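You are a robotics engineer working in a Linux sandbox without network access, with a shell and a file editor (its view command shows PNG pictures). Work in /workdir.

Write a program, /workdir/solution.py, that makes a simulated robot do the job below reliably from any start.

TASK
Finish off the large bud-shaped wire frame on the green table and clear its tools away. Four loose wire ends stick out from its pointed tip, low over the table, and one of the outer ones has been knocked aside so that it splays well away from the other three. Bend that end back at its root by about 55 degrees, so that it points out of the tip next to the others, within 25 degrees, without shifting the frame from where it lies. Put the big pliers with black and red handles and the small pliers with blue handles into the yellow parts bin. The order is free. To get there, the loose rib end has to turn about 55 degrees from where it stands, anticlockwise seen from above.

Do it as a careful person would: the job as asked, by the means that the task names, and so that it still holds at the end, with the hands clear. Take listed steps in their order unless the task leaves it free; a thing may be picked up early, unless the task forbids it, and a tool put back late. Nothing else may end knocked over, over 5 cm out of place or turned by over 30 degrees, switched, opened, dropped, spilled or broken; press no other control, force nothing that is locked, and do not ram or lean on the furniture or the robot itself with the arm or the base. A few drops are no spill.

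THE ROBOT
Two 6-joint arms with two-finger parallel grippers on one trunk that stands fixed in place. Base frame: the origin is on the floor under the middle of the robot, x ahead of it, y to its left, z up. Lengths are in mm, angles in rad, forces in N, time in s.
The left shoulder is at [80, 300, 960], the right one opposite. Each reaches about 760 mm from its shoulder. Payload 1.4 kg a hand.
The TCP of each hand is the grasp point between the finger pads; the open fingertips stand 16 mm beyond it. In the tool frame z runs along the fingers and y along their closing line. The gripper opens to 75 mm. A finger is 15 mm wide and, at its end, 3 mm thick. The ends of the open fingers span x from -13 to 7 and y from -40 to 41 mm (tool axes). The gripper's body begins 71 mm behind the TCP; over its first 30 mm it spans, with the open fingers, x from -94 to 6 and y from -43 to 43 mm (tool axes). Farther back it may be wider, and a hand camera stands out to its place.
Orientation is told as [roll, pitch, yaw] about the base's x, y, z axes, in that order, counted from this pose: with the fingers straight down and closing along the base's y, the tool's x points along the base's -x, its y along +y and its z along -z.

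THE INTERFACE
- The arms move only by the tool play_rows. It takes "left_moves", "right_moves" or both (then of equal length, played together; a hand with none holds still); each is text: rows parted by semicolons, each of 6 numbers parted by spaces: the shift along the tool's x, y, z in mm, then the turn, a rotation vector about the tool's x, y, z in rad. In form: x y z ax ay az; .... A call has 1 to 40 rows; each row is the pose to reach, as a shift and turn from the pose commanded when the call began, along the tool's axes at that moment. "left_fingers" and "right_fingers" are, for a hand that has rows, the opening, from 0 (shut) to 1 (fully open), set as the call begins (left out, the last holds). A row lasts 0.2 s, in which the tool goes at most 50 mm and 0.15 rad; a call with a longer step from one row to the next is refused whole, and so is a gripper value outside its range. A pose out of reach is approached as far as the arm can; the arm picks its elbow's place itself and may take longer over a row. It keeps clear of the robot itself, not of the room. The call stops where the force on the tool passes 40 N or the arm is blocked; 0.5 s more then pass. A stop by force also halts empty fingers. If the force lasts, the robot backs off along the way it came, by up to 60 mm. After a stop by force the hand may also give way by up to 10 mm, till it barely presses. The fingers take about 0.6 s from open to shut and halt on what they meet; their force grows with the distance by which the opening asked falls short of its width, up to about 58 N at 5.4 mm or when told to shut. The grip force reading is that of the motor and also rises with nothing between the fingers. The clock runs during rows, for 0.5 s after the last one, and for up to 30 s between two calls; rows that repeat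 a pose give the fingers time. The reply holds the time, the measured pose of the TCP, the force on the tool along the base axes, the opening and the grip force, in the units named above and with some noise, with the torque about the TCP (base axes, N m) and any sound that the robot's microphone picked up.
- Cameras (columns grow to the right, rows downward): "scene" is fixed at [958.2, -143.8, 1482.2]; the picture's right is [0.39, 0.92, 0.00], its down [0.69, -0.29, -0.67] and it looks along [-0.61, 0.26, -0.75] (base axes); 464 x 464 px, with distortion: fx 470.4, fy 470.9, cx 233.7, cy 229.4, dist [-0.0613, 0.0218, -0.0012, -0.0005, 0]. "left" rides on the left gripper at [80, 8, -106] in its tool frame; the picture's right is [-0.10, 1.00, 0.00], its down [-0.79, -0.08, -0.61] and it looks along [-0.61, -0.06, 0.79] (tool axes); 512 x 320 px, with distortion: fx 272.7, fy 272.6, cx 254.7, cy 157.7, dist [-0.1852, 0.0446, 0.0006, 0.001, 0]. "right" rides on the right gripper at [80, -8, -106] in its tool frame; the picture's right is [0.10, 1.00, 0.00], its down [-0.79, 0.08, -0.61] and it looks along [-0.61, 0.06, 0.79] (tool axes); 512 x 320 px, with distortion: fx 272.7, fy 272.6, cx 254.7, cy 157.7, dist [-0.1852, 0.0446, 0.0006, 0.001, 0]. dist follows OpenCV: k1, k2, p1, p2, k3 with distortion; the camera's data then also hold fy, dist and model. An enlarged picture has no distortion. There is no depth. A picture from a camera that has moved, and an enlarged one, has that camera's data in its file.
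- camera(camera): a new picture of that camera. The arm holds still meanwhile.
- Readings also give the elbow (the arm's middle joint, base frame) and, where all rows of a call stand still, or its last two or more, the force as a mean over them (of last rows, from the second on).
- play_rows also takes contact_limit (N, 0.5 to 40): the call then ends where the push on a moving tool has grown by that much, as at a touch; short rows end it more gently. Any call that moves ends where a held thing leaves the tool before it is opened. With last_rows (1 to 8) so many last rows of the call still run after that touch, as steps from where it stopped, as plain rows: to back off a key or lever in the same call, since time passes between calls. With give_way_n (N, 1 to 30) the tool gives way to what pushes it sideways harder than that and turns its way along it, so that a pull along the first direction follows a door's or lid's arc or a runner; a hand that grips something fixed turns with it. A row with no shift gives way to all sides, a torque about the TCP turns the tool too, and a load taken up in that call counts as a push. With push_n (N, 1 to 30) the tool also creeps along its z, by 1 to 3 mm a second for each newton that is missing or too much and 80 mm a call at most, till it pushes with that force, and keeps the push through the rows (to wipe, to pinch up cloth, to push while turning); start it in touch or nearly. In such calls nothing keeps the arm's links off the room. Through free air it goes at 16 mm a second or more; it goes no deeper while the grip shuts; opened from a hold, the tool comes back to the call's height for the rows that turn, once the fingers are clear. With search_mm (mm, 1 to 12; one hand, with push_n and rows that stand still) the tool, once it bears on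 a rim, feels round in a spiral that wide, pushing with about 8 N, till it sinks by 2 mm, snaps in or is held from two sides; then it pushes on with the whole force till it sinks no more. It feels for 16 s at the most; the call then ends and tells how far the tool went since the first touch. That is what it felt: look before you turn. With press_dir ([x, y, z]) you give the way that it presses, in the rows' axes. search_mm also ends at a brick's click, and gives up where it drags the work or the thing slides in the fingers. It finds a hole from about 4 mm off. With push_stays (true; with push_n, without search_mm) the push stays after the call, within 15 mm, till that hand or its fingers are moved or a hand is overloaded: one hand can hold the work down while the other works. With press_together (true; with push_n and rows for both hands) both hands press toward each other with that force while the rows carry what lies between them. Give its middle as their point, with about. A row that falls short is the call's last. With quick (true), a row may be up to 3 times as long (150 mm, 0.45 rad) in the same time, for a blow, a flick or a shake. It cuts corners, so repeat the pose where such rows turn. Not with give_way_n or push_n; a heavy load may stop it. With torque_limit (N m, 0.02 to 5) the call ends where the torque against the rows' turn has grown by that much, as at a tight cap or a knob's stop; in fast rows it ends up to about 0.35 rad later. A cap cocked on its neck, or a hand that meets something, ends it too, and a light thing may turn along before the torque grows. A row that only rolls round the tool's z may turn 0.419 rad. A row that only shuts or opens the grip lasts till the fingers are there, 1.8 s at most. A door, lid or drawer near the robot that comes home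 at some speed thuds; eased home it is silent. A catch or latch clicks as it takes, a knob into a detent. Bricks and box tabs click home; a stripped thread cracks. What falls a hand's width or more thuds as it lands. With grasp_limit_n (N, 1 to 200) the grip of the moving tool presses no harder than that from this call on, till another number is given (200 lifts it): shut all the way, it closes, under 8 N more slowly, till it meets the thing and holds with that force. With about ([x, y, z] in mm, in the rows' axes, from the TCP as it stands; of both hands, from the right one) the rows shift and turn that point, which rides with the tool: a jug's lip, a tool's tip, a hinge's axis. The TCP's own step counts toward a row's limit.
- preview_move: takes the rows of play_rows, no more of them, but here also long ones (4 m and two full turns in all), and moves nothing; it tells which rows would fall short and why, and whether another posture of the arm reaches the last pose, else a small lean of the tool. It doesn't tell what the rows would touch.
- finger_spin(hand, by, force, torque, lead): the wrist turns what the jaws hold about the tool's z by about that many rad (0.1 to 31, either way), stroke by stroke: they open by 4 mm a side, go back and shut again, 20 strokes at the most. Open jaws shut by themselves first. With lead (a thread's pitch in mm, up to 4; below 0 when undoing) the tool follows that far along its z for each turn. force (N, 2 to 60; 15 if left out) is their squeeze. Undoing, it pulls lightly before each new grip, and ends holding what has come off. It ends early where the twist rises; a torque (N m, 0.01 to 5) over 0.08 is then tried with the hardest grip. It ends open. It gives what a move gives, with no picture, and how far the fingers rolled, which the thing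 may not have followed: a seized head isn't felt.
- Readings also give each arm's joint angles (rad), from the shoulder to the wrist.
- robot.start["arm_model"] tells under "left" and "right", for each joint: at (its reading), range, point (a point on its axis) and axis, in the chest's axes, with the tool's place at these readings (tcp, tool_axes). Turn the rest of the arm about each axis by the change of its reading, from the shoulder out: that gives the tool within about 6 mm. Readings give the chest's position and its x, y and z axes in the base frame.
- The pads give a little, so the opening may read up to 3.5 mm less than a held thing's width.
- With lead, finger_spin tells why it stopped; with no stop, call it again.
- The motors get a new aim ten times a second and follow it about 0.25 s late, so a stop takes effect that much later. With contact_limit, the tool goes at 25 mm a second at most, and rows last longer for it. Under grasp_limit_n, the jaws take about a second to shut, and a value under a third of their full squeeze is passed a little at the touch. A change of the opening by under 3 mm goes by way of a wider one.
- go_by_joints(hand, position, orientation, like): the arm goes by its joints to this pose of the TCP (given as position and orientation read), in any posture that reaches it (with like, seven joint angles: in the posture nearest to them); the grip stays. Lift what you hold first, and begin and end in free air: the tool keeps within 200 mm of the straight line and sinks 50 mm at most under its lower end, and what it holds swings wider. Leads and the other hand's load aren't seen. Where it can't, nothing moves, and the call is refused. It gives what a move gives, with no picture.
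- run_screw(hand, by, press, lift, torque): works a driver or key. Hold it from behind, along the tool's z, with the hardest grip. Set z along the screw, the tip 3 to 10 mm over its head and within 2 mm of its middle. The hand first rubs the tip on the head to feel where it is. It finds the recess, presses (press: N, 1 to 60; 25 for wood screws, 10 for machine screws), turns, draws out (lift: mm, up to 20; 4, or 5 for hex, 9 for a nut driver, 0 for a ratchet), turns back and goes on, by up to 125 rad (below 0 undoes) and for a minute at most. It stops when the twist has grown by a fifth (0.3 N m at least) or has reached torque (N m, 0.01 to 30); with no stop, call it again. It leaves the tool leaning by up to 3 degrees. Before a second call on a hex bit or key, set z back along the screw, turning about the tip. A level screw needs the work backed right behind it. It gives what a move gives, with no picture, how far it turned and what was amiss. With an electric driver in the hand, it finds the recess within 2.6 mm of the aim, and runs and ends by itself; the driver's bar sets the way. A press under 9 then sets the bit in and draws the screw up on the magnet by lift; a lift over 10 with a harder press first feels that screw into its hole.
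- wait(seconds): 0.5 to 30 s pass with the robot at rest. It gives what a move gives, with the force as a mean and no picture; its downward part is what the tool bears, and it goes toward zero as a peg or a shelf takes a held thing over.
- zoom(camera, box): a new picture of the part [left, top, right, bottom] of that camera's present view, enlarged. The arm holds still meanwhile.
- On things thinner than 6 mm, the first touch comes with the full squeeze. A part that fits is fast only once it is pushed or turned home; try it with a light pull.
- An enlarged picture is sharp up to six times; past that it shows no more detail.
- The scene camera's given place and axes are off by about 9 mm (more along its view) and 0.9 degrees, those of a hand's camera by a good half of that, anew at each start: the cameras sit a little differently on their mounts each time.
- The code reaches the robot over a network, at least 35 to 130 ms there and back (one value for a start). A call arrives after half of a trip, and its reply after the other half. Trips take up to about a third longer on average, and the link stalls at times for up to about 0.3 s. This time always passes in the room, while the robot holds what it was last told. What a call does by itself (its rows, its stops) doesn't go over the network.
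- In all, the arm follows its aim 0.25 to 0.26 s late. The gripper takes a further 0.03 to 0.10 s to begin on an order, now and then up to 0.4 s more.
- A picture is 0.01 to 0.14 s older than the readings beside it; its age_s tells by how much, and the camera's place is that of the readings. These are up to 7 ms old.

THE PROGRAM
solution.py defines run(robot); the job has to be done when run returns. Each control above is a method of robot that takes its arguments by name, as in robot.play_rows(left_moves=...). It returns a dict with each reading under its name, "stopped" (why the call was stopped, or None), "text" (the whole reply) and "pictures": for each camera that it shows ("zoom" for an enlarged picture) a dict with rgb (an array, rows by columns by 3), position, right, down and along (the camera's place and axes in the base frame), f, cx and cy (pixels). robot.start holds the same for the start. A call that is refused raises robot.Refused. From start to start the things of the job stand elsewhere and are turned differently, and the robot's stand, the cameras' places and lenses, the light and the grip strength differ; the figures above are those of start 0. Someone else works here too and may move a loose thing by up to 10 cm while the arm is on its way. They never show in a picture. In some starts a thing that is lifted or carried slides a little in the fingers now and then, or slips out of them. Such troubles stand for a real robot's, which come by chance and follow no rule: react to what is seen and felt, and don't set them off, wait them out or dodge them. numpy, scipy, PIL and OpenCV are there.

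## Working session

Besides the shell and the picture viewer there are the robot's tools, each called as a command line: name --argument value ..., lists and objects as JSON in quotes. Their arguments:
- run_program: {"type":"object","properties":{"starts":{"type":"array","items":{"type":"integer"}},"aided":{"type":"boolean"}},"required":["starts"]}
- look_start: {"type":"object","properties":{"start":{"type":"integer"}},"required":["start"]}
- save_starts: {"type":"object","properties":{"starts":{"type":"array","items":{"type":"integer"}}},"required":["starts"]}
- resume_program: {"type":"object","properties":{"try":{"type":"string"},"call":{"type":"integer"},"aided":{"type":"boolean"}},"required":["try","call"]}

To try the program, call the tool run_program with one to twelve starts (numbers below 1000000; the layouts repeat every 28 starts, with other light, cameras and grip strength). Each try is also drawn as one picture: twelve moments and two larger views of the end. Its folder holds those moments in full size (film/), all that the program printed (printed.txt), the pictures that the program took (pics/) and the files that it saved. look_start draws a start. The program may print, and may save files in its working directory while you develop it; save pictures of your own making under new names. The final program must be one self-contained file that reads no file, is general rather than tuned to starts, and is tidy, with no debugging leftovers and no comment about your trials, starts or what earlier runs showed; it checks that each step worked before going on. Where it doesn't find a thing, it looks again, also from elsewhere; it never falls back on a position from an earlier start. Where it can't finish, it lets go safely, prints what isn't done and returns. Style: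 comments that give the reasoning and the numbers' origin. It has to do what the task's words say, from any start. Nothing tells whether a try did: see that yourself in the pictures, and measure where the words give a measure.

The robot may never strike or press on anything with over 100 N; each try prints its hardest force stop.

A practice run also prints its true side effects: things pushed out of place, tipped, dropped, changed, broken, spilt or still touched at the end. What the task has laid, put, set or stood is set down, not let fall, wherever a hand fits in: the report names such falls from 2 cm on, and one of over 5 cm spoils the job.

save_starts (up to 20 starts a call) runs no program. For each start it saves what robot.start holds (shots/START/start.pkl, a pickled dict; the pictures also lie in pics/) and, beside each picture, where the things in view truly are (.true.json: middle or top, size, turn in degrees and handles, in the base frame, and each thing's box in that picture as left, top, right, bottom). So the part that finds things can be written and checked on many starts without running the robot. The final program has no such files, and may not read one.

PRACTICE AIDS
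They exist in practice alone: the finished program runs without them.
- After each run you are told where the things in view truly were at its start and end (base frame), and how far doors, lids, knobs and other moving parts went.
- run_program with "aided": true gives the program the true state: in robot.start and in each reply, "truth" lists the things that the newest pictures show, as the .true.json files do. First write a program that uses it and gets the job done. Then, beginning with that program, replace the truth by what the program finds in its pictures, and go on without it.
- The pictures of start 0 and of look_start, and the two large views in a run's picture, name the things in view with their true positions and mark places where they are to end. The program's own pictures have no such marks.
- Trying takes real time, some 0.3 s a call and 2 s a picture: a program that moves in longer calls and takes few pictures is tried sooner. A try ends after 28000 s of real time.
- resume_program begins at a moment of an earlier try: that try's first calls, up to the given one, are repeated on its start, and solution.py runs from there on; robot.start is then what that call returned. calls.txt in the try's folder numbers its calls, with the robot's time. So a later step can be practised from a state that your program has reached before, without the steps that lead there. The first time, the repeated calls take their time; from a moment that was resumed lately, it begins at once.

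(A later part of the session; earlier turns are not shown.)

```bash
cd /workdir; cat dev/src/d_arm.py dev/src/e_room.py dev/src/f_move.py
```

```text
# ---------------------------------------------------------------- the arms' build

# Read off robot.start["arm_model"]: a turning base, three joints in the arm's upright plane,
# a joint that leans the hand out of that plane, and a roll.
UPPER_ARM, FOREARM, WRIST_LINK, SHOULDER_OUT, ELBOW_CRANK = 264.0, 252.3, 73.9, 20.0, 0.240
HUB = np.array([-43.7, 0.0, -166.5])  # where the last two axes meet, in the tool's axes
LOWEST = np.array([-2.58, -1.53, 0.45, -1.53, -1.53, -2.05])  # the elbow stays short of straight
HIGHEST = np.array([3.01, 2.05, 3.05, 1.53, 1.53, 2.05])
OPEN = 75.0


def joints_for(base, T):
    """Joint angles that give the poses T; out of reach, the elbow is straight."""
    R = T[..., :3, :3]
    hub = T[..., :3, 3] + R @ HUB - base
    swing = np.arctan2(hub[..., 1], hub[..., 0])
    local = turn(Z, -swing) @ R
    pitch = np.arctan2(local[..., 0, 2], local[..., 2, 2]) % (2 * np.pi)
    local = turn(Y, -pitch) @ local
    lean = np.arcsin(np.clip(local[..., 1, 2], -1, 1))
    roll = np.arctan2(-local[..., 0, 1], local[..., 0, 0])
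    out = np.hypot(hub[..., 0], hub[..., 1]) - SHOULDER_OUT - WRIST_LINK * np.sin(pitch)
    up = hub[..., 2] - WRIST_LINK * np.cos(pitch)
    fold = np.arccos(np.clip((out ** 2 + up ** 2 - UPPER_ARM ** 2 - FOREARM ** 2)
                             / (2 * UPPER_ARM * FOREARM), -1, 1))
    shoulder = np.arctan2(out, up) - np.arctan2(FOREARM * np.sin(fold),
                                                UPPER_ARM + FOREARM * np.cos(fold))
    elbow = fold + ELBOW_CRANK
    return np.stack([swing, shoulder, elbow, pitch - shoulder - elbow, lean, roll], -1)


def chain(base, q):
    """For joint angles: the tool's pose, a point on each joint's axis, and the axes."""
    swing, shoulder, elbow, wrist, lean, roll = np.moveaxis(q, -1, 0)
    plane = turn(Z, swing)
    out, side = plane[..., 0], plane[..., 1]
    points = [base + 0 * out, base + SHOULDER_OUT * out]
    for length, slope in ((UPPER_ARM, shoulder), (FOREARM, shoulder + elbow - ELBOW_CRANK),
                          (WRIST_LINK, shoulder + elbow + wrist)):
        link = plane @ turn(Y, slope)
        points.append(points[-1] + length * link[..., 2])
    R = link @ turn(X, -lean) @ turn(Z, roll)
    axes = [plane[..., 2], side, side, side, link[..., 0], R[..., 2]]
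    return pose(points[-1] - R @ HUB, R), np.stack(points + points[-1:], -2), np.stack(axes, -2)


def joint_room(q):
    """How far the tightest joint is from its limit."""
    return np.minimum(q - LOWEST, HIGHEST - q).min(-1)


def hand_balls():
    """The shut hand as balls in the tool's axes, measured in pictures of it: x, y, z, radius, and
    the share of the opening by which the ball moves along y. A finger is a flat pad that tapers
    from its root (x -92 to 6, 24 mm thick, at z -45) to its tip."""
    edges = [[(6, 2, 16), (6, 2, -45)], [(-12, 2, 16), (-50, 2, -25), (-92, 2, -45)],
             [(-3, 3, 16), (-8, 12, -15), (-12, 24, -45)], [(6, 24, -50), (-92, 24, -50)],
             [(-25, 14, -25), (-60, 18, -42)]]
    finger = np.vstack([along_line(edge, 11) for edge in edges])
    body = grid(np.linspace(-84, -4, 6), np.linspace(-33, 33, 5), [-68, -82])
    motor, bracket = [(-44, 0, -105), (-44, 0, -130)], grid(np.linspace(-10, 70, 7), [0], [-120])
    parts = [(finger, 1, 0.5), (finger * [1, -1, 1], 1, -0.5), (body, 11, 0), (motor, 33, 0),
             (bracket, 10, 0), (grid([88], [-16, 0, 16], [-116]), 17, 0)]
    return np.array([[*point, radius, share] for points, radius, share in parts
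                     for point in points])


HAND = hand_balls()


def arm_balls(base, q):
    """The wrist's motors and the two long links as balls, in the base frame."""
    _, points, axes = chain(base, q)
    shoulder, elbow, wrist, hub = (points[..., k, :] for k in (1, 2, 3, 4))
    balls = [(hub - s * axes[..., 4, :], 36) for s in (0, 25)]
    balls += [(wrist + s * axes[..., 3, :], 38) for s in (-15, 15)] + [((hub + wrist) / 2, 42)]
    balls += [(wrist + s * (elbow - wrist), 45) for s in (0.2, 0.4, 0.6, 0.8, 1)]
    balls += [((shoulder + elbow) / 2, 50)]
    return np.stack([centre for centre, _ in balls], -2), np.array([r for _, r in balls])


class Misreading:
    """How a hand's true pose differs from the read one, learnt from views of the frame.

    Most of it acts as fixed offsets of the six joints (about 0.035 rad, for the 2 to 6 degrees
    that the hand is off by), of the arm's base (12 mm, as the scene camera placed the frame) and
    of the camera on its mount. The rest changes smoothly with posture. Both are one Gaussian
    process, whose value is the twist from the read pose to the true one."""

    SPREAD = np.array([0.035] * 6 + [12, 12, 5] + [0.008] * 3 + [1.5] * 3)
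    REST = np.array([0.007] * 3 + [2.5] * 3)

    def __init__(self, base):
        self.base = base
        self.poses, self.twists, self.noises = np.zeros((0, 4, 4)), np.zeros(0), []

    def levers(self, T):
        _, points, axes = chain(self.base, joints_for(self.base, T))
        J = np.zeros((len(T), 15, 6))
        J[:, :6] = np.concatenate([axes, np.cross(axes, T[:, None, :3, 3] - points)], -1)
        J[:, 6:9, 3:] = np.eye(3)
        J[:, 9:12, :3] = J[:, 12:, 3:] = np.swapaxes(T[:, :3, :3], 1, 2)
        return (np.swapaxes(J, 1, 2) * self.SPREAD).reshape(-1, 15)

    def covariance(self, A, B):
        apart = (A[:, None, :3] - B[None, :, :3]) / [1, 1, 1, 150]
        alike = np.exp(-(apart ** 2).sum((2, 3)) / 2)
        return self.levers(A) @ self.levers(B).T + np.kron(alike, np.diag(self.REST ** 2))

    def learn(self, read, true, noise):
        self.poses = np.r_[self.poses, read[None]]
        self.twists = np.r_[self.twists, twist_between(read, true)]
        self.noises.append(noise)
        self.inverse = np.linalg.inv(self.covariance(self.poses, self.poses)
                                     + block_diag(*self.noises))

    def twist(self, T):
        if not self.noises:
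            return np.zeros(T.shape[:-2] + (6,))
        weights = self.inverse @ self.twists
        twists = self.covariance(T.reshape(-1, 4, 4), self.poses) @ weights
        return twists.reshape(T.shape[:-2] + (6,))

    def doubt(self, T):
        """The standard deviations of the twist at one pose."""
        left = self.covariance(T[None], T[None])
        if self.noises:
            shared = self.covariance(T[None], self.poses)
            left = left - shared @ self.inverse @ shared.T
        return np.sqrt(np.diag(left))

    def true(self, read):
        return nudged(read, self.twist(read))

    def read(self, true):
        return nudged(true, -self.twist(nudged(true, -self.twist(true))))


# ---------------------------------------------------------------- what is in the way

FIELD_CORNER, FIELD_STEP = np.array([-300.0, -354.0, 0.0]), 6.0
# The bin and the mandrel, measured in pictures: half the width, half the length, the height.
# The bin's front, at -y, is low between two lips, and a ledge runs inside its back.
BIN_SIZE, MANDREL_SIZE = np.array([[72.5, 115.5, 125], [20, 20, 120]])
BIN_MOUTH, BIN_FRONT, BIN_FLOOR = 61.0, 61.0, 4.0
# Boxes are a middle and half sizes. Those of the bin stand for walls 7 mm thick with their ribs.
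BIN_WALLS = [((0, 114, 0), (75, 3.5, 125)), ((0, 110, 118), (75, 4, 7)),
             ((0, -114, 0), (75, 3.5, BIN_FRONT)),
             *(((side * 71.5, 0, 0), (3.5, 117.5, 125)) for side in (1, -1)),
             *(((side * 68, -114, 0), (7, 3.5, 125)) for side in (1, -1))]
# The robot's own shelf, and the room on either side of it, which no camera has checked.
KEEP_OUT = [((0, 0, 0), (140, 450, 875)), *(((0, y, 0), (240, 300, 2000)) for y in (780, -780))]


def inside_of(T, points):
    """Points of the base frame in the axes of T."""
    return (points - T[:3, 3]) @ T[:3, :3]


def placed(T, boxes):
    return [(T @ pose(middle), np.array(half, float)) for middle, half in boxes]


def box_distance(points, boxes):
    """Distance from the nearest of the boxes, negative inside one."""
    columns = np.ascontiguousarray(points.reshape(-1, 3).T, np.float32)
    distance = np.full(columns.shape[1], 1e3, np.float32)
    for T, half in boxes:
        back = np.linalg.inv(T).astype(np.float32)
        beyond = np.abs(back[:3, :3] @ columns + back[:3, 3:]) - np.float32(half)[:, None]
        outside = np.sqrt((np.maximum(beyond, 0) ** 2).sum(0))
        distance = np.minimum(distance, outside + np.minimum(beyond.max(0), 0))
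    return distance.reshape(points.shape[:-1])


def frame_field():
    """Distances from the frame's hull and from what sticks out of it, but for the splayed end,
    on a grid 80 mm wider than the frame."""
    faces = ConvexHull(np.vstack([*RIB_LINES, THICK_HOOP])).equations.astype(np.float32)
    ends = cKDTree(wire_points([*NEAT_ENDS, STUB])[0])
    layers = []
    for x in range(101):
        points = FIELD_CORNER + FIELD_STEP * grid([x], range(106), range(65))
        hull = (points.astype(np.float32) @ faces[:, :3].T + faces[:, 3]).max(1)
        layers.append(np.minimum(hull, ends.query(points)[0] - 1).reshape(106, 65))
    return np.array(layers, np.float32)


class Room:
    """The things on the table, as far as they have been found."""

    def __init__(self):
        self.frame = self.bin = self.mandrel = None
        self.end = np.zeros(3)  # the splayed end's shape; None while it is to be touched
        self.arms, self.pliers = [], []
        self.target = None  # the pliers that are to be touched
        self.floor = TABLE  # hands keep above this
        self.field = frame_field()

    def move_bin(self, found):
        for pliers in self.pliers:
            if pliers.stowed:
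                pliers.pose = found @ np.linalg.inv(self.bin) @ pliers.pose
        self.bin = found

    def boxes(self):
        boxes = placed(np.eye(4), KEEP_OUT)
        if self.bin is not None:
            boxes += placed(self.bin, BIN_WALLS)
        if self.mandrel is not None:
            boxes.append((self.mandrel, MANDREL_SIZE))
        if self.end is not None:
            root, *_, tip = carry(self.frame, end_corners(self.end))
            axes = Rotation.align_vectors([tip - root], [X])[0].as_matrix()
            boxes.append((pose((root + tip) / 2, axes), np.array([38, 2, 2])))
        for pliers in self.pliers:
            if pliers.pose is not None and pliers is not self.target and not pliers.stowed:
                boxes += placed(pliers.pose, pliers.scale * pliers.BOXES)
        return boxes

    def distance(self, points):
        """Distance from all but the table."""
        cells = (inside_of(self.frame, points) - FIELD_CORNER) / FIELD_STEP
        from_frame = ndimage.map_coordinates(self.field, np.moveaxis(cells, -1, 0), order=1,
                                             mode="nearest")
        return np.minimum(from_frame, box_distance(points, self.boxes()))

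    def beyond_table(self, points):
        """How far points may lie beyond the table's edge. Between things that stand on a table
        there is table."""
        known = [carry(self.frame, WIRE), carry(self.bin, BIN_SIZE * grid([-1, 1], [-1, 1], [0]))]
        known += [pliers.seen_at for pliers in self.pliers if pliers.seen_at]
        edges = ConvexHull(np.vstack(known)[:, :2]).equations
        return (points[..., :2] @ edges[:, :2].T + edges[:, 2]).max(-1)


# ---------------------------------------------------------------- moving an arm

JOINT_SWAY = np.array([450, 500, 350, 220, 200, 150])  # mm that the hand moves for 1 rad of each


def steps_between(A, B, step):
    """Poses after A straight up to B, at most step mm apart; 1 rad counts as 400 mm."""
    twist = twist_between(A, B)
    count = int(np.linalg.norm(twist * np.repeat([400, 1], 3)) / step) + 1
    return list(nudged(A, np.linspace(0, twist, count + 1)[1:]))


def joint_line(a, b, step):
    """Joint angles after a up to b, about step mm apart."""
    count = int(np.linalg.norm((b - a) * JOINT_SWAY) / step) + 1
    return np.linspace(a, b, count + 1)[1:]


def joint_way(ends, free):
    """Corners of a free way between two postures, or None. Two trees grow from the ends towards
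    random postures till they meet (RRT-Connect); then the way's corners are cut."""
    def advance(a, b):
        line = joint_line(a, b, 12)
        return line[:np.argmin(np.r_[free(line), False])]

    def grow(tree, target):
        branch = min(tree, key=lambda way: dot(*[(way[-1] - target) * JOINT_SWAY] * 2))
        line = advance(branch[-1], target)
        tree += [branch + [q] for q in line[::-4]]
        return branch + list(line[-1:])

    trees, target = ([[ends[0]]], [[ends[1]]]), ends[1]
    for k in range(500):
        first = grow(trees[k % 2], target)
        second = grow(trees[1 - k % 2], first[-1])
        if np.allclose(first[-1], second[-1]):
            way = second + first[-2::-1] if k % 2 else first + second[-2::-1]
            way = np.vstack([way[0], *(joint_line(a, b, 30) for a, b in zip(way, way[1:]))])
            corners = [0]
            while corners[-1] < len(way) - 1:
                at = corners[-1]
                corners.append(next((far for far in range(len(way) - 1, at + 1, -1)
                                     if free(joint_line(way[at], way[far], 12)).all()), at + 1))
            return way[corners]
        around = trees[1 - k % 2][DICE.integers(len(trees[1 - k % 2]))][-1]
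        target = np.clip(around + DICE.normal(0, 110, 6) / JOINT_SWAY, LOWEST, HIGHEST)
    return None


class Arm:
    """One arm with its hand and camera. Poses are true ones unless they are called read."""

    def __init__(self, robot, name, room):
        self.robot, self.name, self.room = robot, name, room
        room.arms.append(self)
        self.side = 1 if name == "left" else -1
        self.base = np.array([60, 300 * self.side, 0]) + np.array(robot.start["chest position"])
        self.misreading = Misreading(self.base)
        self.reply = robot.start
        self.opening = OPEN
        self.load = np.zeros((0, 5))  # balls like HAND's
        self.in_frame = False  # whether the fingers are among the frame's wires
        self.fingers = np.eye(4)  # the fingers' true place, in the tool axes that the camera has
        self.lead = np.zeros(6)  # by how much each joint's command is ahead of it

    def reading(self, name):
        return np.array(self.reply[f"{self.name}_{name}"], float)

    @property
    def read_pose(self):
        axes = Rotation.from_euler("xyz", self.reading("orientation")).as_matrix()
        return pose(self.reading("position"), axes * [-1, 1, -1])

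    @property
    def pose(self):
        return self.true(self.read_pose)

    def true(self, read):
        return self.misreading.true(read) @ self.fingers

    def read(self, true):
        return self.misreading.read(true @ np.linalg.inv(self.fingers))

    def reach(self, T):
        return joint_room(joints_for(self.base, self.read(T)))

    def balls(self, T, opening=None, loaded=True):
        """Centres (base frame) and radii of balls that stand for hand, load and arm."""
        hand = np.vstack([HAND, self.load]) if loaded else HAND
        spread = np.multiply.outer(self.opening if opening is None else opening, hand[:, 4:] * Y)
        centres, radii = arm_balls(self.base, joints_for(self.base, T))
        return (np.concatenate([carry(T, hand[:, :3] + spread), centres], -2),
                np.r_[hand[:, 3], radii])

    def gaps(self, T, opening):
        """How far each ball is from the room and from the other arm, which is made of a few
        big balls: its own big ones, and 75 mm round its fingers and its camera."""
        centres, radii = self.balls(T, opening)
        gaps = np.minimum(self.room.distance(centres), centres[..., 2] - self.room.floor)
        for other in set(self.room.arms) - {self}:
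            hand = carry(other.pose, np.array([(-30, 0, -30), (-45, 0, -100), (55, 0, -110)]))
            links = arm_balls(other.base, joints_for(other.base, other.pose))[0]
            near = cKDTree(np.r_[hand, links]).query(centres, distance_upper_bound=250)[0]
            gaps = np.minimum(gaps, near - 75)
        return gaps - radii, radii

    def clearance(self, T, opening=None):
        return self.gaps(T, opening)[0].min(-1)

    def roominess(self, T, opening=None):
        """Like clearance, but the fingertips, whose place is best known, may come twice as near."""
        gaps, radii = self.gaps(T, opening)
        return (gaps * np.where(radii < 2, 2, 1)).min(-1)

    def play(self, read_poses, **options):
        """Go through read poses; returns why the arm stopped early, if it did.

        Friction makes a joint trail its command by a fixed angle, so one that turns back stands
        still for twice that. The commands lead by as much. Measured in free air: 3 to 7 mrad,
        and at the shoulder 25 mrad for each metre of reach."""
        q = joints_for(self.base, np.r_[self.read_pose[None], read_poses])
        band = np.array([3, 0, 7, 5, 6, 5]) / 1000
        band[1] = 0.025e-3 * np.linalg.norm((read_poses[-1, :3, 3] - self.base)[:2])
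        leads = [self.lead]
        for step in np.diff(q, axis=0):
            leads.append(np.clip(leads[-1] + band * step / 0.002, -band, band))
        commands = list(chain(self.base, q[:1] + leads[0])[0])
        for command in chain(self.base, q + leads)[0][1:]:
            commands += steps_between(commands[-1], command, 45)
        commands = np.array(commands)
        if "opening" in options:
            self.opening = options.pop("opening")
            options[f"{self.name}_fingers"] = self.opening / OPEN
        # In 20 rows the tool turns by less than a half turn, so rotation vectors stay smooth.
        for first in range(0, len(commands) - 1, 20):
            rows = np.linalg.inv(commands[first]) @ commands[first + 1:first + 21]
            text = "; ".join(" ".join(f"{n:.4f}" for n in row)
                             for row in np.c_[rows[:, :3, 3], rotvec(rows[:, :3, :3])])
            self.reply = self.robot.play_rows(**{f"{self.name}_moves": text}, **options)
            if self.reply["stopped"]:
                self.lead = np.zeros(6)
                return self.reply["stopped"]
        ahead = q[-1] + leads[-1] - joints_for(self.base, self.read_pose)
        self.lead = np.clip(ahead, -band, band)
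        return None

    def glide(self, *goals, step=20.0, **options):
        """Straight through the goals, with no regard to the room, and a last row at rest."""
        rows = [self.read_pose]
        for goal in self.read(np.array(goals)):
            rows += steps_between(rows[-1], goal, step)
        return self.play(np.array(rows[1:] + rows[-1:]), **options)

    def settle(self, goal, within=2.0):
        """Repeat the remaining step till the TCP is there."""
        for _ in range(4):
            if apart(self.pose, goal) < within or self.glide(goal, step=5):
                return

    def lower(self, most):
        """Straight down in short steps till the hand no longer follows. The force reading is too
        rough to tell a touch, but the soft arm presses with only a few newtons for each step that
        it falls short. Returns how far it got, or None if it met nothing."""
        start = self.pose
        while start[2, 3] - self.pose[2, 3] < most:
            height = self.pose[2, 3]
            stopped = self.glide(pose([*start[:2, 3], height - 7], start[:3, :3]), step=4)
            print("  low %.1f" % (height - self.pose[2, 3]), self.reading("ft_force"), stopped, end="")  # DBG
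            if stopped or height - self.pose[2, 3] < 3:
                return start[2, 3] - self.pose[2, 3]
        return None

    def grip(self, opening, **options):
        return self.play(np.array([self.read_pose] * 3), opening=opening, **options)

    def way_to(self, goal, margin):
        """A way that keeps the margin, or else most of it; close to its ends it need only be as
        clear as they are. A load stays over the table and not much higher than it must."""
        ends = np.array([self.pose, goal])
        clear = self.clearance(ends)

        def free(q):
            poses = self.true(chain(self.base, q)[0])
            gone = np.linalg.norm(poses[:, None, :3, 3] - ends[:, :3, 3], axis=-1)
            needed = np.minimum(margin, (clear - 0.2 * np.abs(clear) - 2 + 0.12 * gone).min(1))
            good = self.clearance(poses) > needed
            if len(self.load):
                beyond = self.room.beyond_table(np.r_[ends, poses][:, :3, 3])
                good &= beyond[2:] < max(*beyond[:2], 0) + 25
                good &= (poses[:, 2, 3] < max(*ends[:, 2, 3], TABLE + 150) + 70)
                good &= poses[:, 2, 2] < -0.5
            return good

        for margin in margin, 0.6 * margin:
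            way = joint_way(joints_for(self.base, self.read(ends)), free)
            if way is not None:
                return way
        raise Trouble(f"the {self.name} arm finds no free way")

    def go(self, goal, margin=30.0, step=20.0, **options):
        """By a free way, resting at its corners, which the trailing arm would cut otherwise."""
        way = self.way_to(goal, margin)
        q = np.vstack([np.r_[joint_line(a, b, step), [b]] for a, b in zip(way, way[1:])])
        stopped = self.play(chain(self.base, q)[0], **options)
        if stopped:
            raise Trouble(f"the {self.name} arm was stopped on its way: {stopped}")

    def leave_frame(self):
        if self.in_frame:
            self.grip(26)
            self.glide(self.pose @ pose(-80 * Z), step=8)
            self.in_frame = False

    def park(self):
        """Hand down, well above all low things, and swung out of the other arm's way."""
        axes = turn(Z, 0.3 * self.side) @ turn(Y, np.pi)
        goal = pose([370, 400 * self.side, 1000], axes)
        if apart(self.pose, goal) > 30:
            self.go(goal, 35, step=30)
```

```bash
cd /workdir; cat dev/src/g_see.py dev/src/g_things.py
```

```text
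# ---------------------------------------------------------------- looking

def zoomed(robot, name, camera, points, least):
    """An enlarged view round the points, of at least that share of the picture's width."""
    lens = robot.start["pictures"][name]
    local = inside_of(camera, points)
    flat = local[:, :2] / np.maximum(local[:, 2:], 20)
    squared = np.minimum(dot(flat, flat), 1.5)[:, None]
    k1, k2 = lens["dist"][:2]
    pixels = flat * (1 + k1 * squared + k2 * squared ** 2) * lens["f"] + [lens["cx"], lens["cy"]]
    size = np.array(lens["rgb"].shape[1::-1])
    low, high = np.clip([pixels.min(0), pixels.max(0)], 0, size)
    half = size * np.clip(((high - low) / size).max(), least, 0.98) / 2
    middle = np.clip((low + high) / 2, half, size - half - 1)
    box = [int(n) for n in np.r_[middle - half, middle + half]]
    return View(robot.zoom(camera=name, box=box)["pictures"]["zoom"])


def around(middle, reach):
    return middle + reach * grid([-1, 1], [-1, 1], [0])


def frame_wires(frame):
    return carry(frame, WIRE), WIRE_WAY @ frame[:3, :3].T


def find_frame(robot, wide):
    """The frame's pose, and the correction that puts the scene camera right relative to it."""
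    view = View(wide)
    wires = Wires(view, 800)
    contrast = wires.contrast(2.5)
    places = grid(np.arange(450, 900, 6), np.arange(-150, 400, 6), [TABLE])
    for yaws in np.radians([0]), np.radians(np.arange(-40, 41, 4)):
        guesses = []
        for yaw in yaws:
            points = WIRE[::6] @ turn(Z, yaw).T
            score = sample(contrast, view.project(places[:, None] + points)[0]).mean(1)
            for _ in range(5):
                best = places[score.argmax()]
                score[np.linalg.norm(places - best, axis=1) < 15] = -1
                frame = lying(*best[:2], yaw)
                guesses.append((*wires.align(*frame_wires(frame), view.pose)[:2], frame))
        for _, camera, frame in sorted(guesses, key=lambda guess: -guess[0])[:2]:
            close = zoomed(robot, "scene", view.pose, carry(frame, WIRE), 0.3)
            close_wires = Wires(close, 800)
            lens = np.linalg.inv(view.pose) @ close.pose
            share, camera, _ = close_wires.align(*frame_wires(frame), camera @ lens)
            share, camera, _ = close_wires.align(*frame_wires(frame), camera)
            print("scene share", round(share, 2))  # DBG
            if share > 0.2:
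                # The picture fixes the camera relative to the frame. Of the base frame it says
                # nothing, so keep the camera's given place and heading over the table.
                camera = camera @ np.linalg.inv(lens)
                back = pose(0 * Z, turn(Z, twist_between(camera, view.pose)[2]))
                back[:2, 3] = (view.pose - back @ camera)[:2, 3]
                return back @ frame, back @ camera @ np.linalg.inv(view.pose)
    return None


def register(view, frame, doubt):
    """Lay the frame's model on a view whose pose is in doubt by that twist. Returns the seen
    wires, the camera's true pose and the information on it, or None."""
    points, ways = frame_wires(frame)
    pixels, depth = view.project(points)
    half = np.array(view.rgb.shape[1::-1]) / 2
    near = (depth > 50) & (np.abs(pixels - half) < half + 0.1 * view.f).all(1)
    if near.sum() < 200:
        return None
    points, ways, depth = points[near], ways[near], depth[near]
    distance = np.percentile(depth, 30)
    wires = Wires(view, distance)
    tilt = np.linalg.norm(doubt[:3])
    reach = min(1.5 * tilt + 1.5 * np.linalg.norm(doubt[3:]) / distance, 0.2)
    contrast = wires.contrast(2.5)
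    sight = unit(points.mean(0) - view.pose[:3, 3])
    results = [wires.align(points, ways, view.pose)]
    for roll in np.radians([0] if tilt < 0.02 else np.arange(-6, 7, 2)):
        rolled = nudged(view.pose, np.r_[roll * sight, 0, 0, 0])
        for part in points[depth < 1.2 * distance], points[::2]:
            results.append(wires.align(points, ways, wires.slide(part, rolled, reach, contrast)))
    share, camera, information = wires.align(points, ways, max(results, key=lambda r: r[0])[1])
    print("reg %.2f" % share, np.round(twist_between(view.pose, camera) * ([57] * 3 + [1] * 3)).astype(int).tolist(), end=" ")  # DBG
    return (wires, camera, information) if share > 0.25 else None


def fit_fingers(shots, mount):
    """The shift of the fingers that lays their outline on edges in pictures at several openings,
    and the share of it that does."""
    # Traced in pictures: the pad's far edge, the tip, and the finger's back.
    outline = along_line([(-20, 0, 3.3), (-6, 0, 16.3), (3.6, 0, 16), (4, 2.5, 16), (2.8, 8, -10),
                          (4.6, 10.5, -19)], 2)
    fingers = []
    for view, opening in shots:
        # The root of the brightness makes an edge in the shade count as much as a lit one.
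        slopes = np.gradient(np.sqrt(blur(view.rgb, 1.2) + 5), axis=(1, 0))
        for side in 1, -1:
            points = (outline + Y * opening / 2) * [1, side, 1]
            ways = unit(np.gradient(view.project(points, mount)[0], axis=0))
            fingers.append((view, points, ways, slopes))

    def cost(shifts):
        shares = []
        for view, points, ways, slopes in fingers:
            pixels = view.project(points + shifts[:, None], mount)[0].astype(np.float32)
            du, dv = (cv2.remap(slope, pixels, None, cv2.INTER_LINEAR) for slope in slopes)
            shares.append(np.tanh(np.linalg.norm(du * ways[:, 1:] - dv * ways[:, :1], axis=-1)))
        return -np.mean(shares, (0, 2))
    shift, least = search(cost, [-16] * 3, [16] * 3, 25000, 10)
    return shift, -least


class Eye:
    """A hand's camera. Each look at the frame also teaches the arm where it truly is."""

    def __init__(self, arm):
        self.arm, self.room = arm, arm.room
        self.mount = np.linalg.inv(arm.read_pose) @ View(arm.robot.start["pictures"][arm.name]).pose
        self.knows_fingers = False

    @property
    def camera(self):
        return self.arm.misreading.true(self.arm.read_pose) @ self.mount

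    def look(self):
        """The colours of the whole picture, placed where the camera truly is."""
        arm = self.arm
        view = View(arm.robot.camera(camera=arm.name)["pictures"][arm.name])
        view.pose = self.camera
        return Colours(view)

    def study(self, points, least):
        """The wires round these points and the camera's pose in the frame's axes; None if the
        frame doesn't show. Only an enlarged picture is sharp enough for that."""
        arm, frame = self.arm, self.room.frame
        view = zoomed(arm.robot, arm.name, self.camera, points, least)
        mount = np.linalg.inv(arm.read_pose) @ view.pose
        view.pose = arm.misreading.true(arm.read_pose) @ mount
        found = register(view, frame, arm.misreading.doubt(arm.read_pose))
        if not found:
            return None
        wires, camera, information = found
        # The camera's twist, told about the TCP, with 0.1 degrees and 0.5 mm for the model.
        shift = np.eye(6)
        shift[3:, :3] = np.cross(arm.pose[:3, 3] - camera[:3, 3], np.eye(3))
        noise = (shift @ np.linalg.inv(information + 1e-4 * np.eye(6)) @ shift.T
                 + np.diag(np.repeat([0.002, 0.5], 3) ** 2))
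        arm.misreading.learn(arm.read_pose, camera @ np.linalg.inv(mount), noise)
        return wires, np.linalg.inv(frame) @ camera

    def find_fingers(self):
        """The camera sits some millimetres off its given place; the fingers show by how much."""
        arm, shots = self.arm, []
        for opening in 20, OPEN:
            arm.grip(opening)
            view = zoomed(arm.robot, arm.name, self.mount, grid([-3], [-55, 55], [-10, 35]), 0.3)
            shots.append((view, arm.reading("grip_width")))
        shift, share = fit_fingers(shots, self.mount)
        print("fingers", shift, round(share, 2))  # DBG
        self.knows_fingers = share > 0.45
        if self.knows_fingers:
            arm.fingers = pose(shift)

    def vantages(self, target, distance, margin, count=5000):
        """Free poses from which the target shows just past the fingertips, the nearest first."""
        arm = self.arm
        swing = np.arctan2(*(target - arm.base)[1::-1])
        axes = (turn(Z, DICE.normal(swing, 0.4, count))
                @ turn(Y, np.pi - DICE.uniform(-0.2, 1.3, count))
                @ turn(X, DICE.normal(0, 0.3, count)) @ turn(Z, DICE.uniform(-1.8, 1.8, count)))
        rays = unit(DICE.uniform([-0.4, -0.35, 1], [0.4, -0.1, 1], (count, 3)))
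        seen = carry(self.mount, rays * DICE.uniform(*distance, (count, 1)))
        poses = pose(target - dot(axes, seen[:, None]), axes)
        poses = poses[arm.reach(poses) > 0.1]
        poses = poses[arm.clearance(poses) > margin] if len(poses) else poses
        travel = joints_for(arm.base, poses) - joints_for(arm.base, arm.pose)
        return poses[np.argsort(np.linalg.norm(travel, axis=1))]

    def stands(self, target, distance, margin, dip, count):
        """Go to one stand after another, and yield there. Each looks down on the target by at
        least dip (rad), and from 0.5 rad aside of all earlier ones."""
        lines = np.zeros((1, 3))
        for _ in range(count):
            poses = self.vantages(target, distance, margin)
            sights = unit(target - (poses @ self.mount)[:, :3, 3])
            good = (sights[:, 2] < -np.sin(dip)) & ((sights @ lines.T).max(1) < np.cos(0.5))
            if good.any():
                lines = np.r_[lines, sights[good][:1]]
                self.arm.go(poses[good][0], margin, step=30)
                yield poses[good][0]

    def calibrate(self):
        """Two studies of the side of the frame that is nearest to this arm; from afar, as the hand
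        may be off by some centimetres at first."""
        arm = self.arm
        target = carry(self.room.frame, np.array([-150, 90, 130] if arm.side > 0 else TIP))[0]
        if len(arm.misreading.noises) > 1 and self.knows_fingers:
            return
        for _ in self.stands(target, (350, 450), 55, 0.55, 6):
            self.study(around(target, 80), 0.55)
            if not self.knows_fingers:
                self.find_fingers()
            if len(arm.misreading.noises) > 1 and self.knows_fingers:
                return
        if not arm.misreading.noises or not self.knows_fingers:
            raise Trouble(f"the {arm.name} hand's camera can't make out the frame and its fingers")


# ---------------------------------------------------------------- finding the loose things

def ramp(value, zero, one):
    return np.clip((value - zero) / (one - zero), 0, 1).astype(np.float32)


class Colours:
    """How well each pixel of a view matches each colour, from 0 to 1. Ratios of the channels
    hardly change with the light. Typical pixels: cloth 60 140 40, bin 200 160 45 (130 90 10 in
    its shade), wood 190 135 80, red grip 170 55 50, blue grip 45 80 150."""

    def __init__(self, view):
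        self.view = view
        red, green, blue = np.moveaxis(blur(view.rgb, 0.8) + 3, -1, 0) * view.valid + 1e-3
        warm = ramp(blue / red, 0.75, 0.6) * ramp(red / green, 0.85, 1.0)
        hue = (green - blue) / np.maximum(red - blue, 1)  # 0 for red, 1 for yellow
        self.cloth = ramp(green / np.maximum(red, blue), 1.1, 1.35)
        self.yellow = warm * ramp(hue, 0.5, 0.6)
        self.wood = warm * ramp(hue, 0.3, 0.4) * ramp(hue, 0.72, 0.62)
        self.red = ramp(red / np.maximum(green, blue), 1.5, 2.0)
        self.blue = ramp(blue / red, 1.4, 1.9) * ramp(blue / green, 1.1, 1.3)
        # Dark or vivid pixels may be a hand or pliers in front of what is sought.
        lit = ramp(green / np.percentile(green[view.valid], 90), 0.4, 0.6)
        self.behind = np.maximum(self.cloth, 0.5 * lit * (1 - np.maximum(self.red, self.blue)))


def box_hits(poses, size, origin, rays):
    """For boxes that stand at these poses: which rays hit them, and where they enter and leave."""
    axes = poses[:, :3, :3].astype(np.float32)
    start = (origin - poses[:, None, :3, 3]).astype(np.float32) @ axes
    ways = rays.astype(np.float32) @ axes + 1e-9
    low, high = ((np.float32(size * corner) - start) / ways for corner in ([-1, -1, 0], 1))
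    enter, leave = np.minimum(low, high).max(-1), np.maximum(low, high).min(-1)
    return enter < leave, start + enter[..., None] * ways, start + leave[..., None] * ways


def bin_cover(poses, origin, rays):
    """Which rays meet yellow: not those on the label, nor those that leave over the low front."""
    hit, enter, leave = box_hits(poses, BIN_SIZE, origin, rays)
    for (x, y, z), half, low, high in ((enter.T, 53, 30, 53), (leave.T, BIN_MOUTH, BIN_FRONT, 999)):
        hit &= ~((y < 0.1 - BIN_SIZE[1]) & (np.abs(x) < half) & (low < z) & (z < high)).T
    return hit


def mandrel_cover(poses, origin, rays):
    return box_hits(poses, MANDREL_SIZE * [0.8, 0.8, 1], origin, rays)[0]


class Outline:
    """Pixels on both sides of the edge of a coloured patch, most of them close to it, to lay a
    solid's outline on."""

    def __init__(self, colours, colour, patch, cover):
        view, self.cover = colours.view, cover
        weights = np.where(patch, 1, -colours.behind * (colour < 0.5))
        apart = sum(ndimage.distance_transform_edt(side) for side in (patch, ~patch))
        chance = (np.abs(weights) / (apart + np.sqrt(patch.sum()) / 30) ** 2).ravel()
        chosen = DICE.choice(patch.size, 1200, p=chance / chance.sum())
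        pixels = np.transpose(np.unravel_index(chosen, patch.shape)[::-1])
        self.origin, self.rays = view.pose[:3, 3], view.rays(pixels) @ view.pose[:3, :3].T
        self.wanted = patch.ravel()[chosen]

    def misfit(self, poses):
        """The share of pixels on the wrong side; for many poses at once, a fifth of them do."""
        few = slice(None, None, 5 if len(poses) > 1000 else 1)
        return (self.cover(poses, self.origin, self.rays[few]) != self.wanted[few]).mean(1)

    def fit(self, near, reach, swivel):
        """The best pose within reach and swivel of near. Its height may be off by a little, as
        the camera's is; a step from near costs a little, which settles what the view leaves open."""
        def poses(steps):
            return near @ lying(*steps.T[:2], steps[:, 3], steps[:, 2])

        def cost(steps):
            return self.misfit(poses(steps)) + 1e-3 * np.abs(steps[:, :3]) @ [4 / reach, 4 / reach, 1]
        limits = np.array([reach, reach, 12, swivel])
        step = search(cost, -limits, limits, 4000, 10)[0]
        return poses(step[None])[0], self.misfit(poses(step[None]))[0]


def patches(colours, colour, size):
    """Patches of a colour that could be a solid of this size on the table, the largest first, each
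    with a rough pose. Closing bridges the wires in front of it."""
    view = colours.view
    mask = cv2.morphologyEx((colour > 0.5).astype(np.uint8), cv2.MORPH_OPEN, disc(3))
    count, labels, stats, middles = cv2.connectedComponentsWithStats(mask)
    places = view.on_plane(middles, TABLE + size[2] / 2)
    scales = view.f / np.maximum(view.project(places)[1], 1)
    shares = stats[:, cv2.CC_STAT_AREA] / scales ** 2 / (2 * size[1] * size[2])
    good = (shares > 0.03) & (np.abs(places[:, :2] - [500, 100]) < [400, 650]).all(1)
    good[0] = False
    for k in np.argsort(-shares * good)[:min(good.sum(), 3)]:
        if shares[k] > 0.15:
            parts = good & (np.linalg.norm(places - places[k], axis=1) < 1.5 * size[1])
            yield parts[labels], lying(*places[k, :2], 0)


def find_bin(colours, known=None):
    """The bin's pose and whether the view tells its two ends apart, or None. Where it doesn't,
    they stay as in the known pose. Right fits misplace 3 to 16 % of the outline's pixels."""
    for patch, rough in patches(colours, colours.yellow, BIN_SIZE):
        outline = Outline(colours, colours.yellow, patch, bin_cover)
        fits = [outline.fit(rough, 110, np.pi)]
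        if known is not None:
            fits.append(outline.fit(known, 30, 0.15))
        best = min(fits, key=lambda fit: fit[1])[0]
        fits = [outline.fit(lying(*best[:2, 3], heading(best) + flip), 15, 0.1)
                for flip in (0, np.pi)]
        (found, misfit), (other, worse) = sorted(fits, key=lambda fit: fit[1])
        print("bin %.3f %.3f" % (misfit, worse), end=" ")  # DBG
        if misfit < 0.2:
            sure = worse - misfit > 0.03
            turned = known is not None and found[:3, 1] @ known[:3, 1] < 0
            return (other if turned and not sure else found), sure
    return None


def find_mandrel(colours):
    for patch, rough in patches(colours, colours.wood, MANDREL_SIZE):
        found, misfit = Outline(colours, colours.wood, patch, mandrel_cover).fit(rough, 50, 0.8)
        print("mandrel %.3f" % misfit, end=" ")  # DBG
        if misfit < 0.2:
            return found
    return None


class Pliers:
    """A pair of pliers. Its axes sit half way along it, at half its thickness; x points to the
    jaws. Both pairs have the same outline, the blue one at 0.8 of the size."""

    # One half of the big pair from the jaw's tip to the handle's end, traced in pictures, as
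    # balls: x, y, radius. The rivet is at x = 50 and the grips begin at x = 28.
    HALF = along_line([(101, 1, 3.5), (85, 5, 6.5), (65, 7, 8), (45, 6, 7.5), (33, 9.5, 4.5),
                       (26, 11.5, 7.5), (-7, 19, 7.5), (-30, 22.5, 7.5), (-50, 23, 7.5),
                       (-70, 22, 7.3), (-98, 18, 7)], 6)
    BOXES = np.array([[(-38, 0, 0), (67, 33, 9.5)], [(66, 0, 0), (39, 15, 9.5)]])

    def __init__(self, name, scale, colour, coloured_to):
        self.name, self.scale, self.colour = name, scale, colour
        self.rest = 9.5 * scale  # height of its middle when it lies
        self.pose, self.spread = None, 0.05
        self.stowed, self.seen_at = False, []
        # A pattern of points and their weights for two maps, "not the ground" and the grips'
        # colour: for each, the mean over the pliers less the mean beside them.
        x, y, radius = self.HALF.T
        aside = np.multiply.outer([0, -0.55, 0.55, -1.45, 1.45], radius)
        points = np.stack([x + 0 * aside, y + aside], -1).reshape(-1, 2)
        on = np.repeat([True] * 3 + [False] * 2, len(x))
        kept = on | (points[:, 1] > 2)
        ends = grid([106.5, 108, 110], [0, 2, 4]), grid([-107, -108.5, -110], [15, 18, 21])
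        points = np.vstack([points[kept], *ends])
        on = np.r_[on[kept], [False] * 18]
        coloured = on & (points[:, 0] < 26) & (points[:, 0] > coloured_to)
        plain = ~coloured & (~on | (points[:, 0] > -45))
        self.pattern = points
        self.weights = np.tile([on / on.sum() - ~on / (~on).sum(),
                                coloured / coloured.sum() - plain / plain.sum()], 2) / 2

    def opened(self, half, spread):
        """Points of one half as those of both, with the pliers opened by spread (rad)."""
        y = half[:, 1] + np.multiply.outer(spread, np.abs(half[:, 0] - 50)) / 2
        return self.scale * np.concatenate([np.stack([half[:, 0] + 0 * y, side * y, 0 * y], -1)
                                            for side in (1, -1)], -2)

    def balls(self, spread):
        return self.opened(self.HALF[::-2], spread), self.scale * np.tile(self.HALF[::-2, 2], 2)

    def maps(self, colours):
        ground = np.maximum(colours.cloth, colours.yellow)
        return np.where(colours.view.valid, 0.5 - ground, 0), getattr(colours, self.colour)

    def fit(self, colours, near, swivels, reaches):
        """The best pose within these turns about, and shifts along, the axes of near; its spread;
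        and its score, which is 2 for a perfect match."""
        maps = self.maps(colours)
        limits = np.r_[swivels, reaches]

        def cost(steps):
            poses = near @ pose(steps[:, 3:6], rot(steps[:, :3]))
            pixels = colours.view.project(carry(poses, self.opened(self.pattern, steps[:, 6])))[0]
            pixels = pixels.astype(np.float32)
            score = sum(cv2.remap(image, pixels, None, cv2.INTER_LINEAR) @ weights
                        for image, weights in zip(maps, self.weights))
            return 0.01 * np.abs(steps[:, :6] / np.maximum(limits, 1e-6)).sum(1) - score
        step, least = search(cost, np.r_[-limits, 0], np.r_[limits, 0.2], 4000, 10)
        return near @ pose(step[3:6], rot(step[:3])), step[6], -least

    def find(self, colours):
        """Like fit, but anywhere on the table: the pattern slides over a map of it, at all
        headings."""
        step, height = 3, TABLE + self.rest
        xs, ys = np.arange(150, 800, step), np.arange(-450, 800, step)
        places = grid(xs, ys, [height]).reshape(len(xs), len(ys), 3)
        pixels = colours.view.project(places)[0].astype(np.float32)
        flats = [blur(cv2.remap(image, pixels, None, cv2.INTER_LINEAR), 0.8)
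                 for image in self.maps(colours)]
        guesses = []
        for yaw in np.radians(np.arange(0, 360, 5)):
            cells = np.round(self.opened(self.pattern, 0.05) @ turn(Z, yaw).T / step).astype(int) + 40
            score = 0
            for flat, weights in zip(flats, self.weights):
                kernel = np.zeros((81, 81), np.float32)
                np.add.at(kernel, (cells[:, 0], cells[:, 1]), weights)
                score = score + cv2.filter2D(flat, -1, kernel, borderType=cv2.BORDER_CONSTANT)
            guesses.append((score.max(), pose(places.reshape(-1, 3)[score.argmax()], turn(Z, yaw))))
        near = max(guesses, key=lambda guess: guess[0])[1]
        return self.fit(colours, near, [0, 0, 0.1], [10, 10, 10])
```

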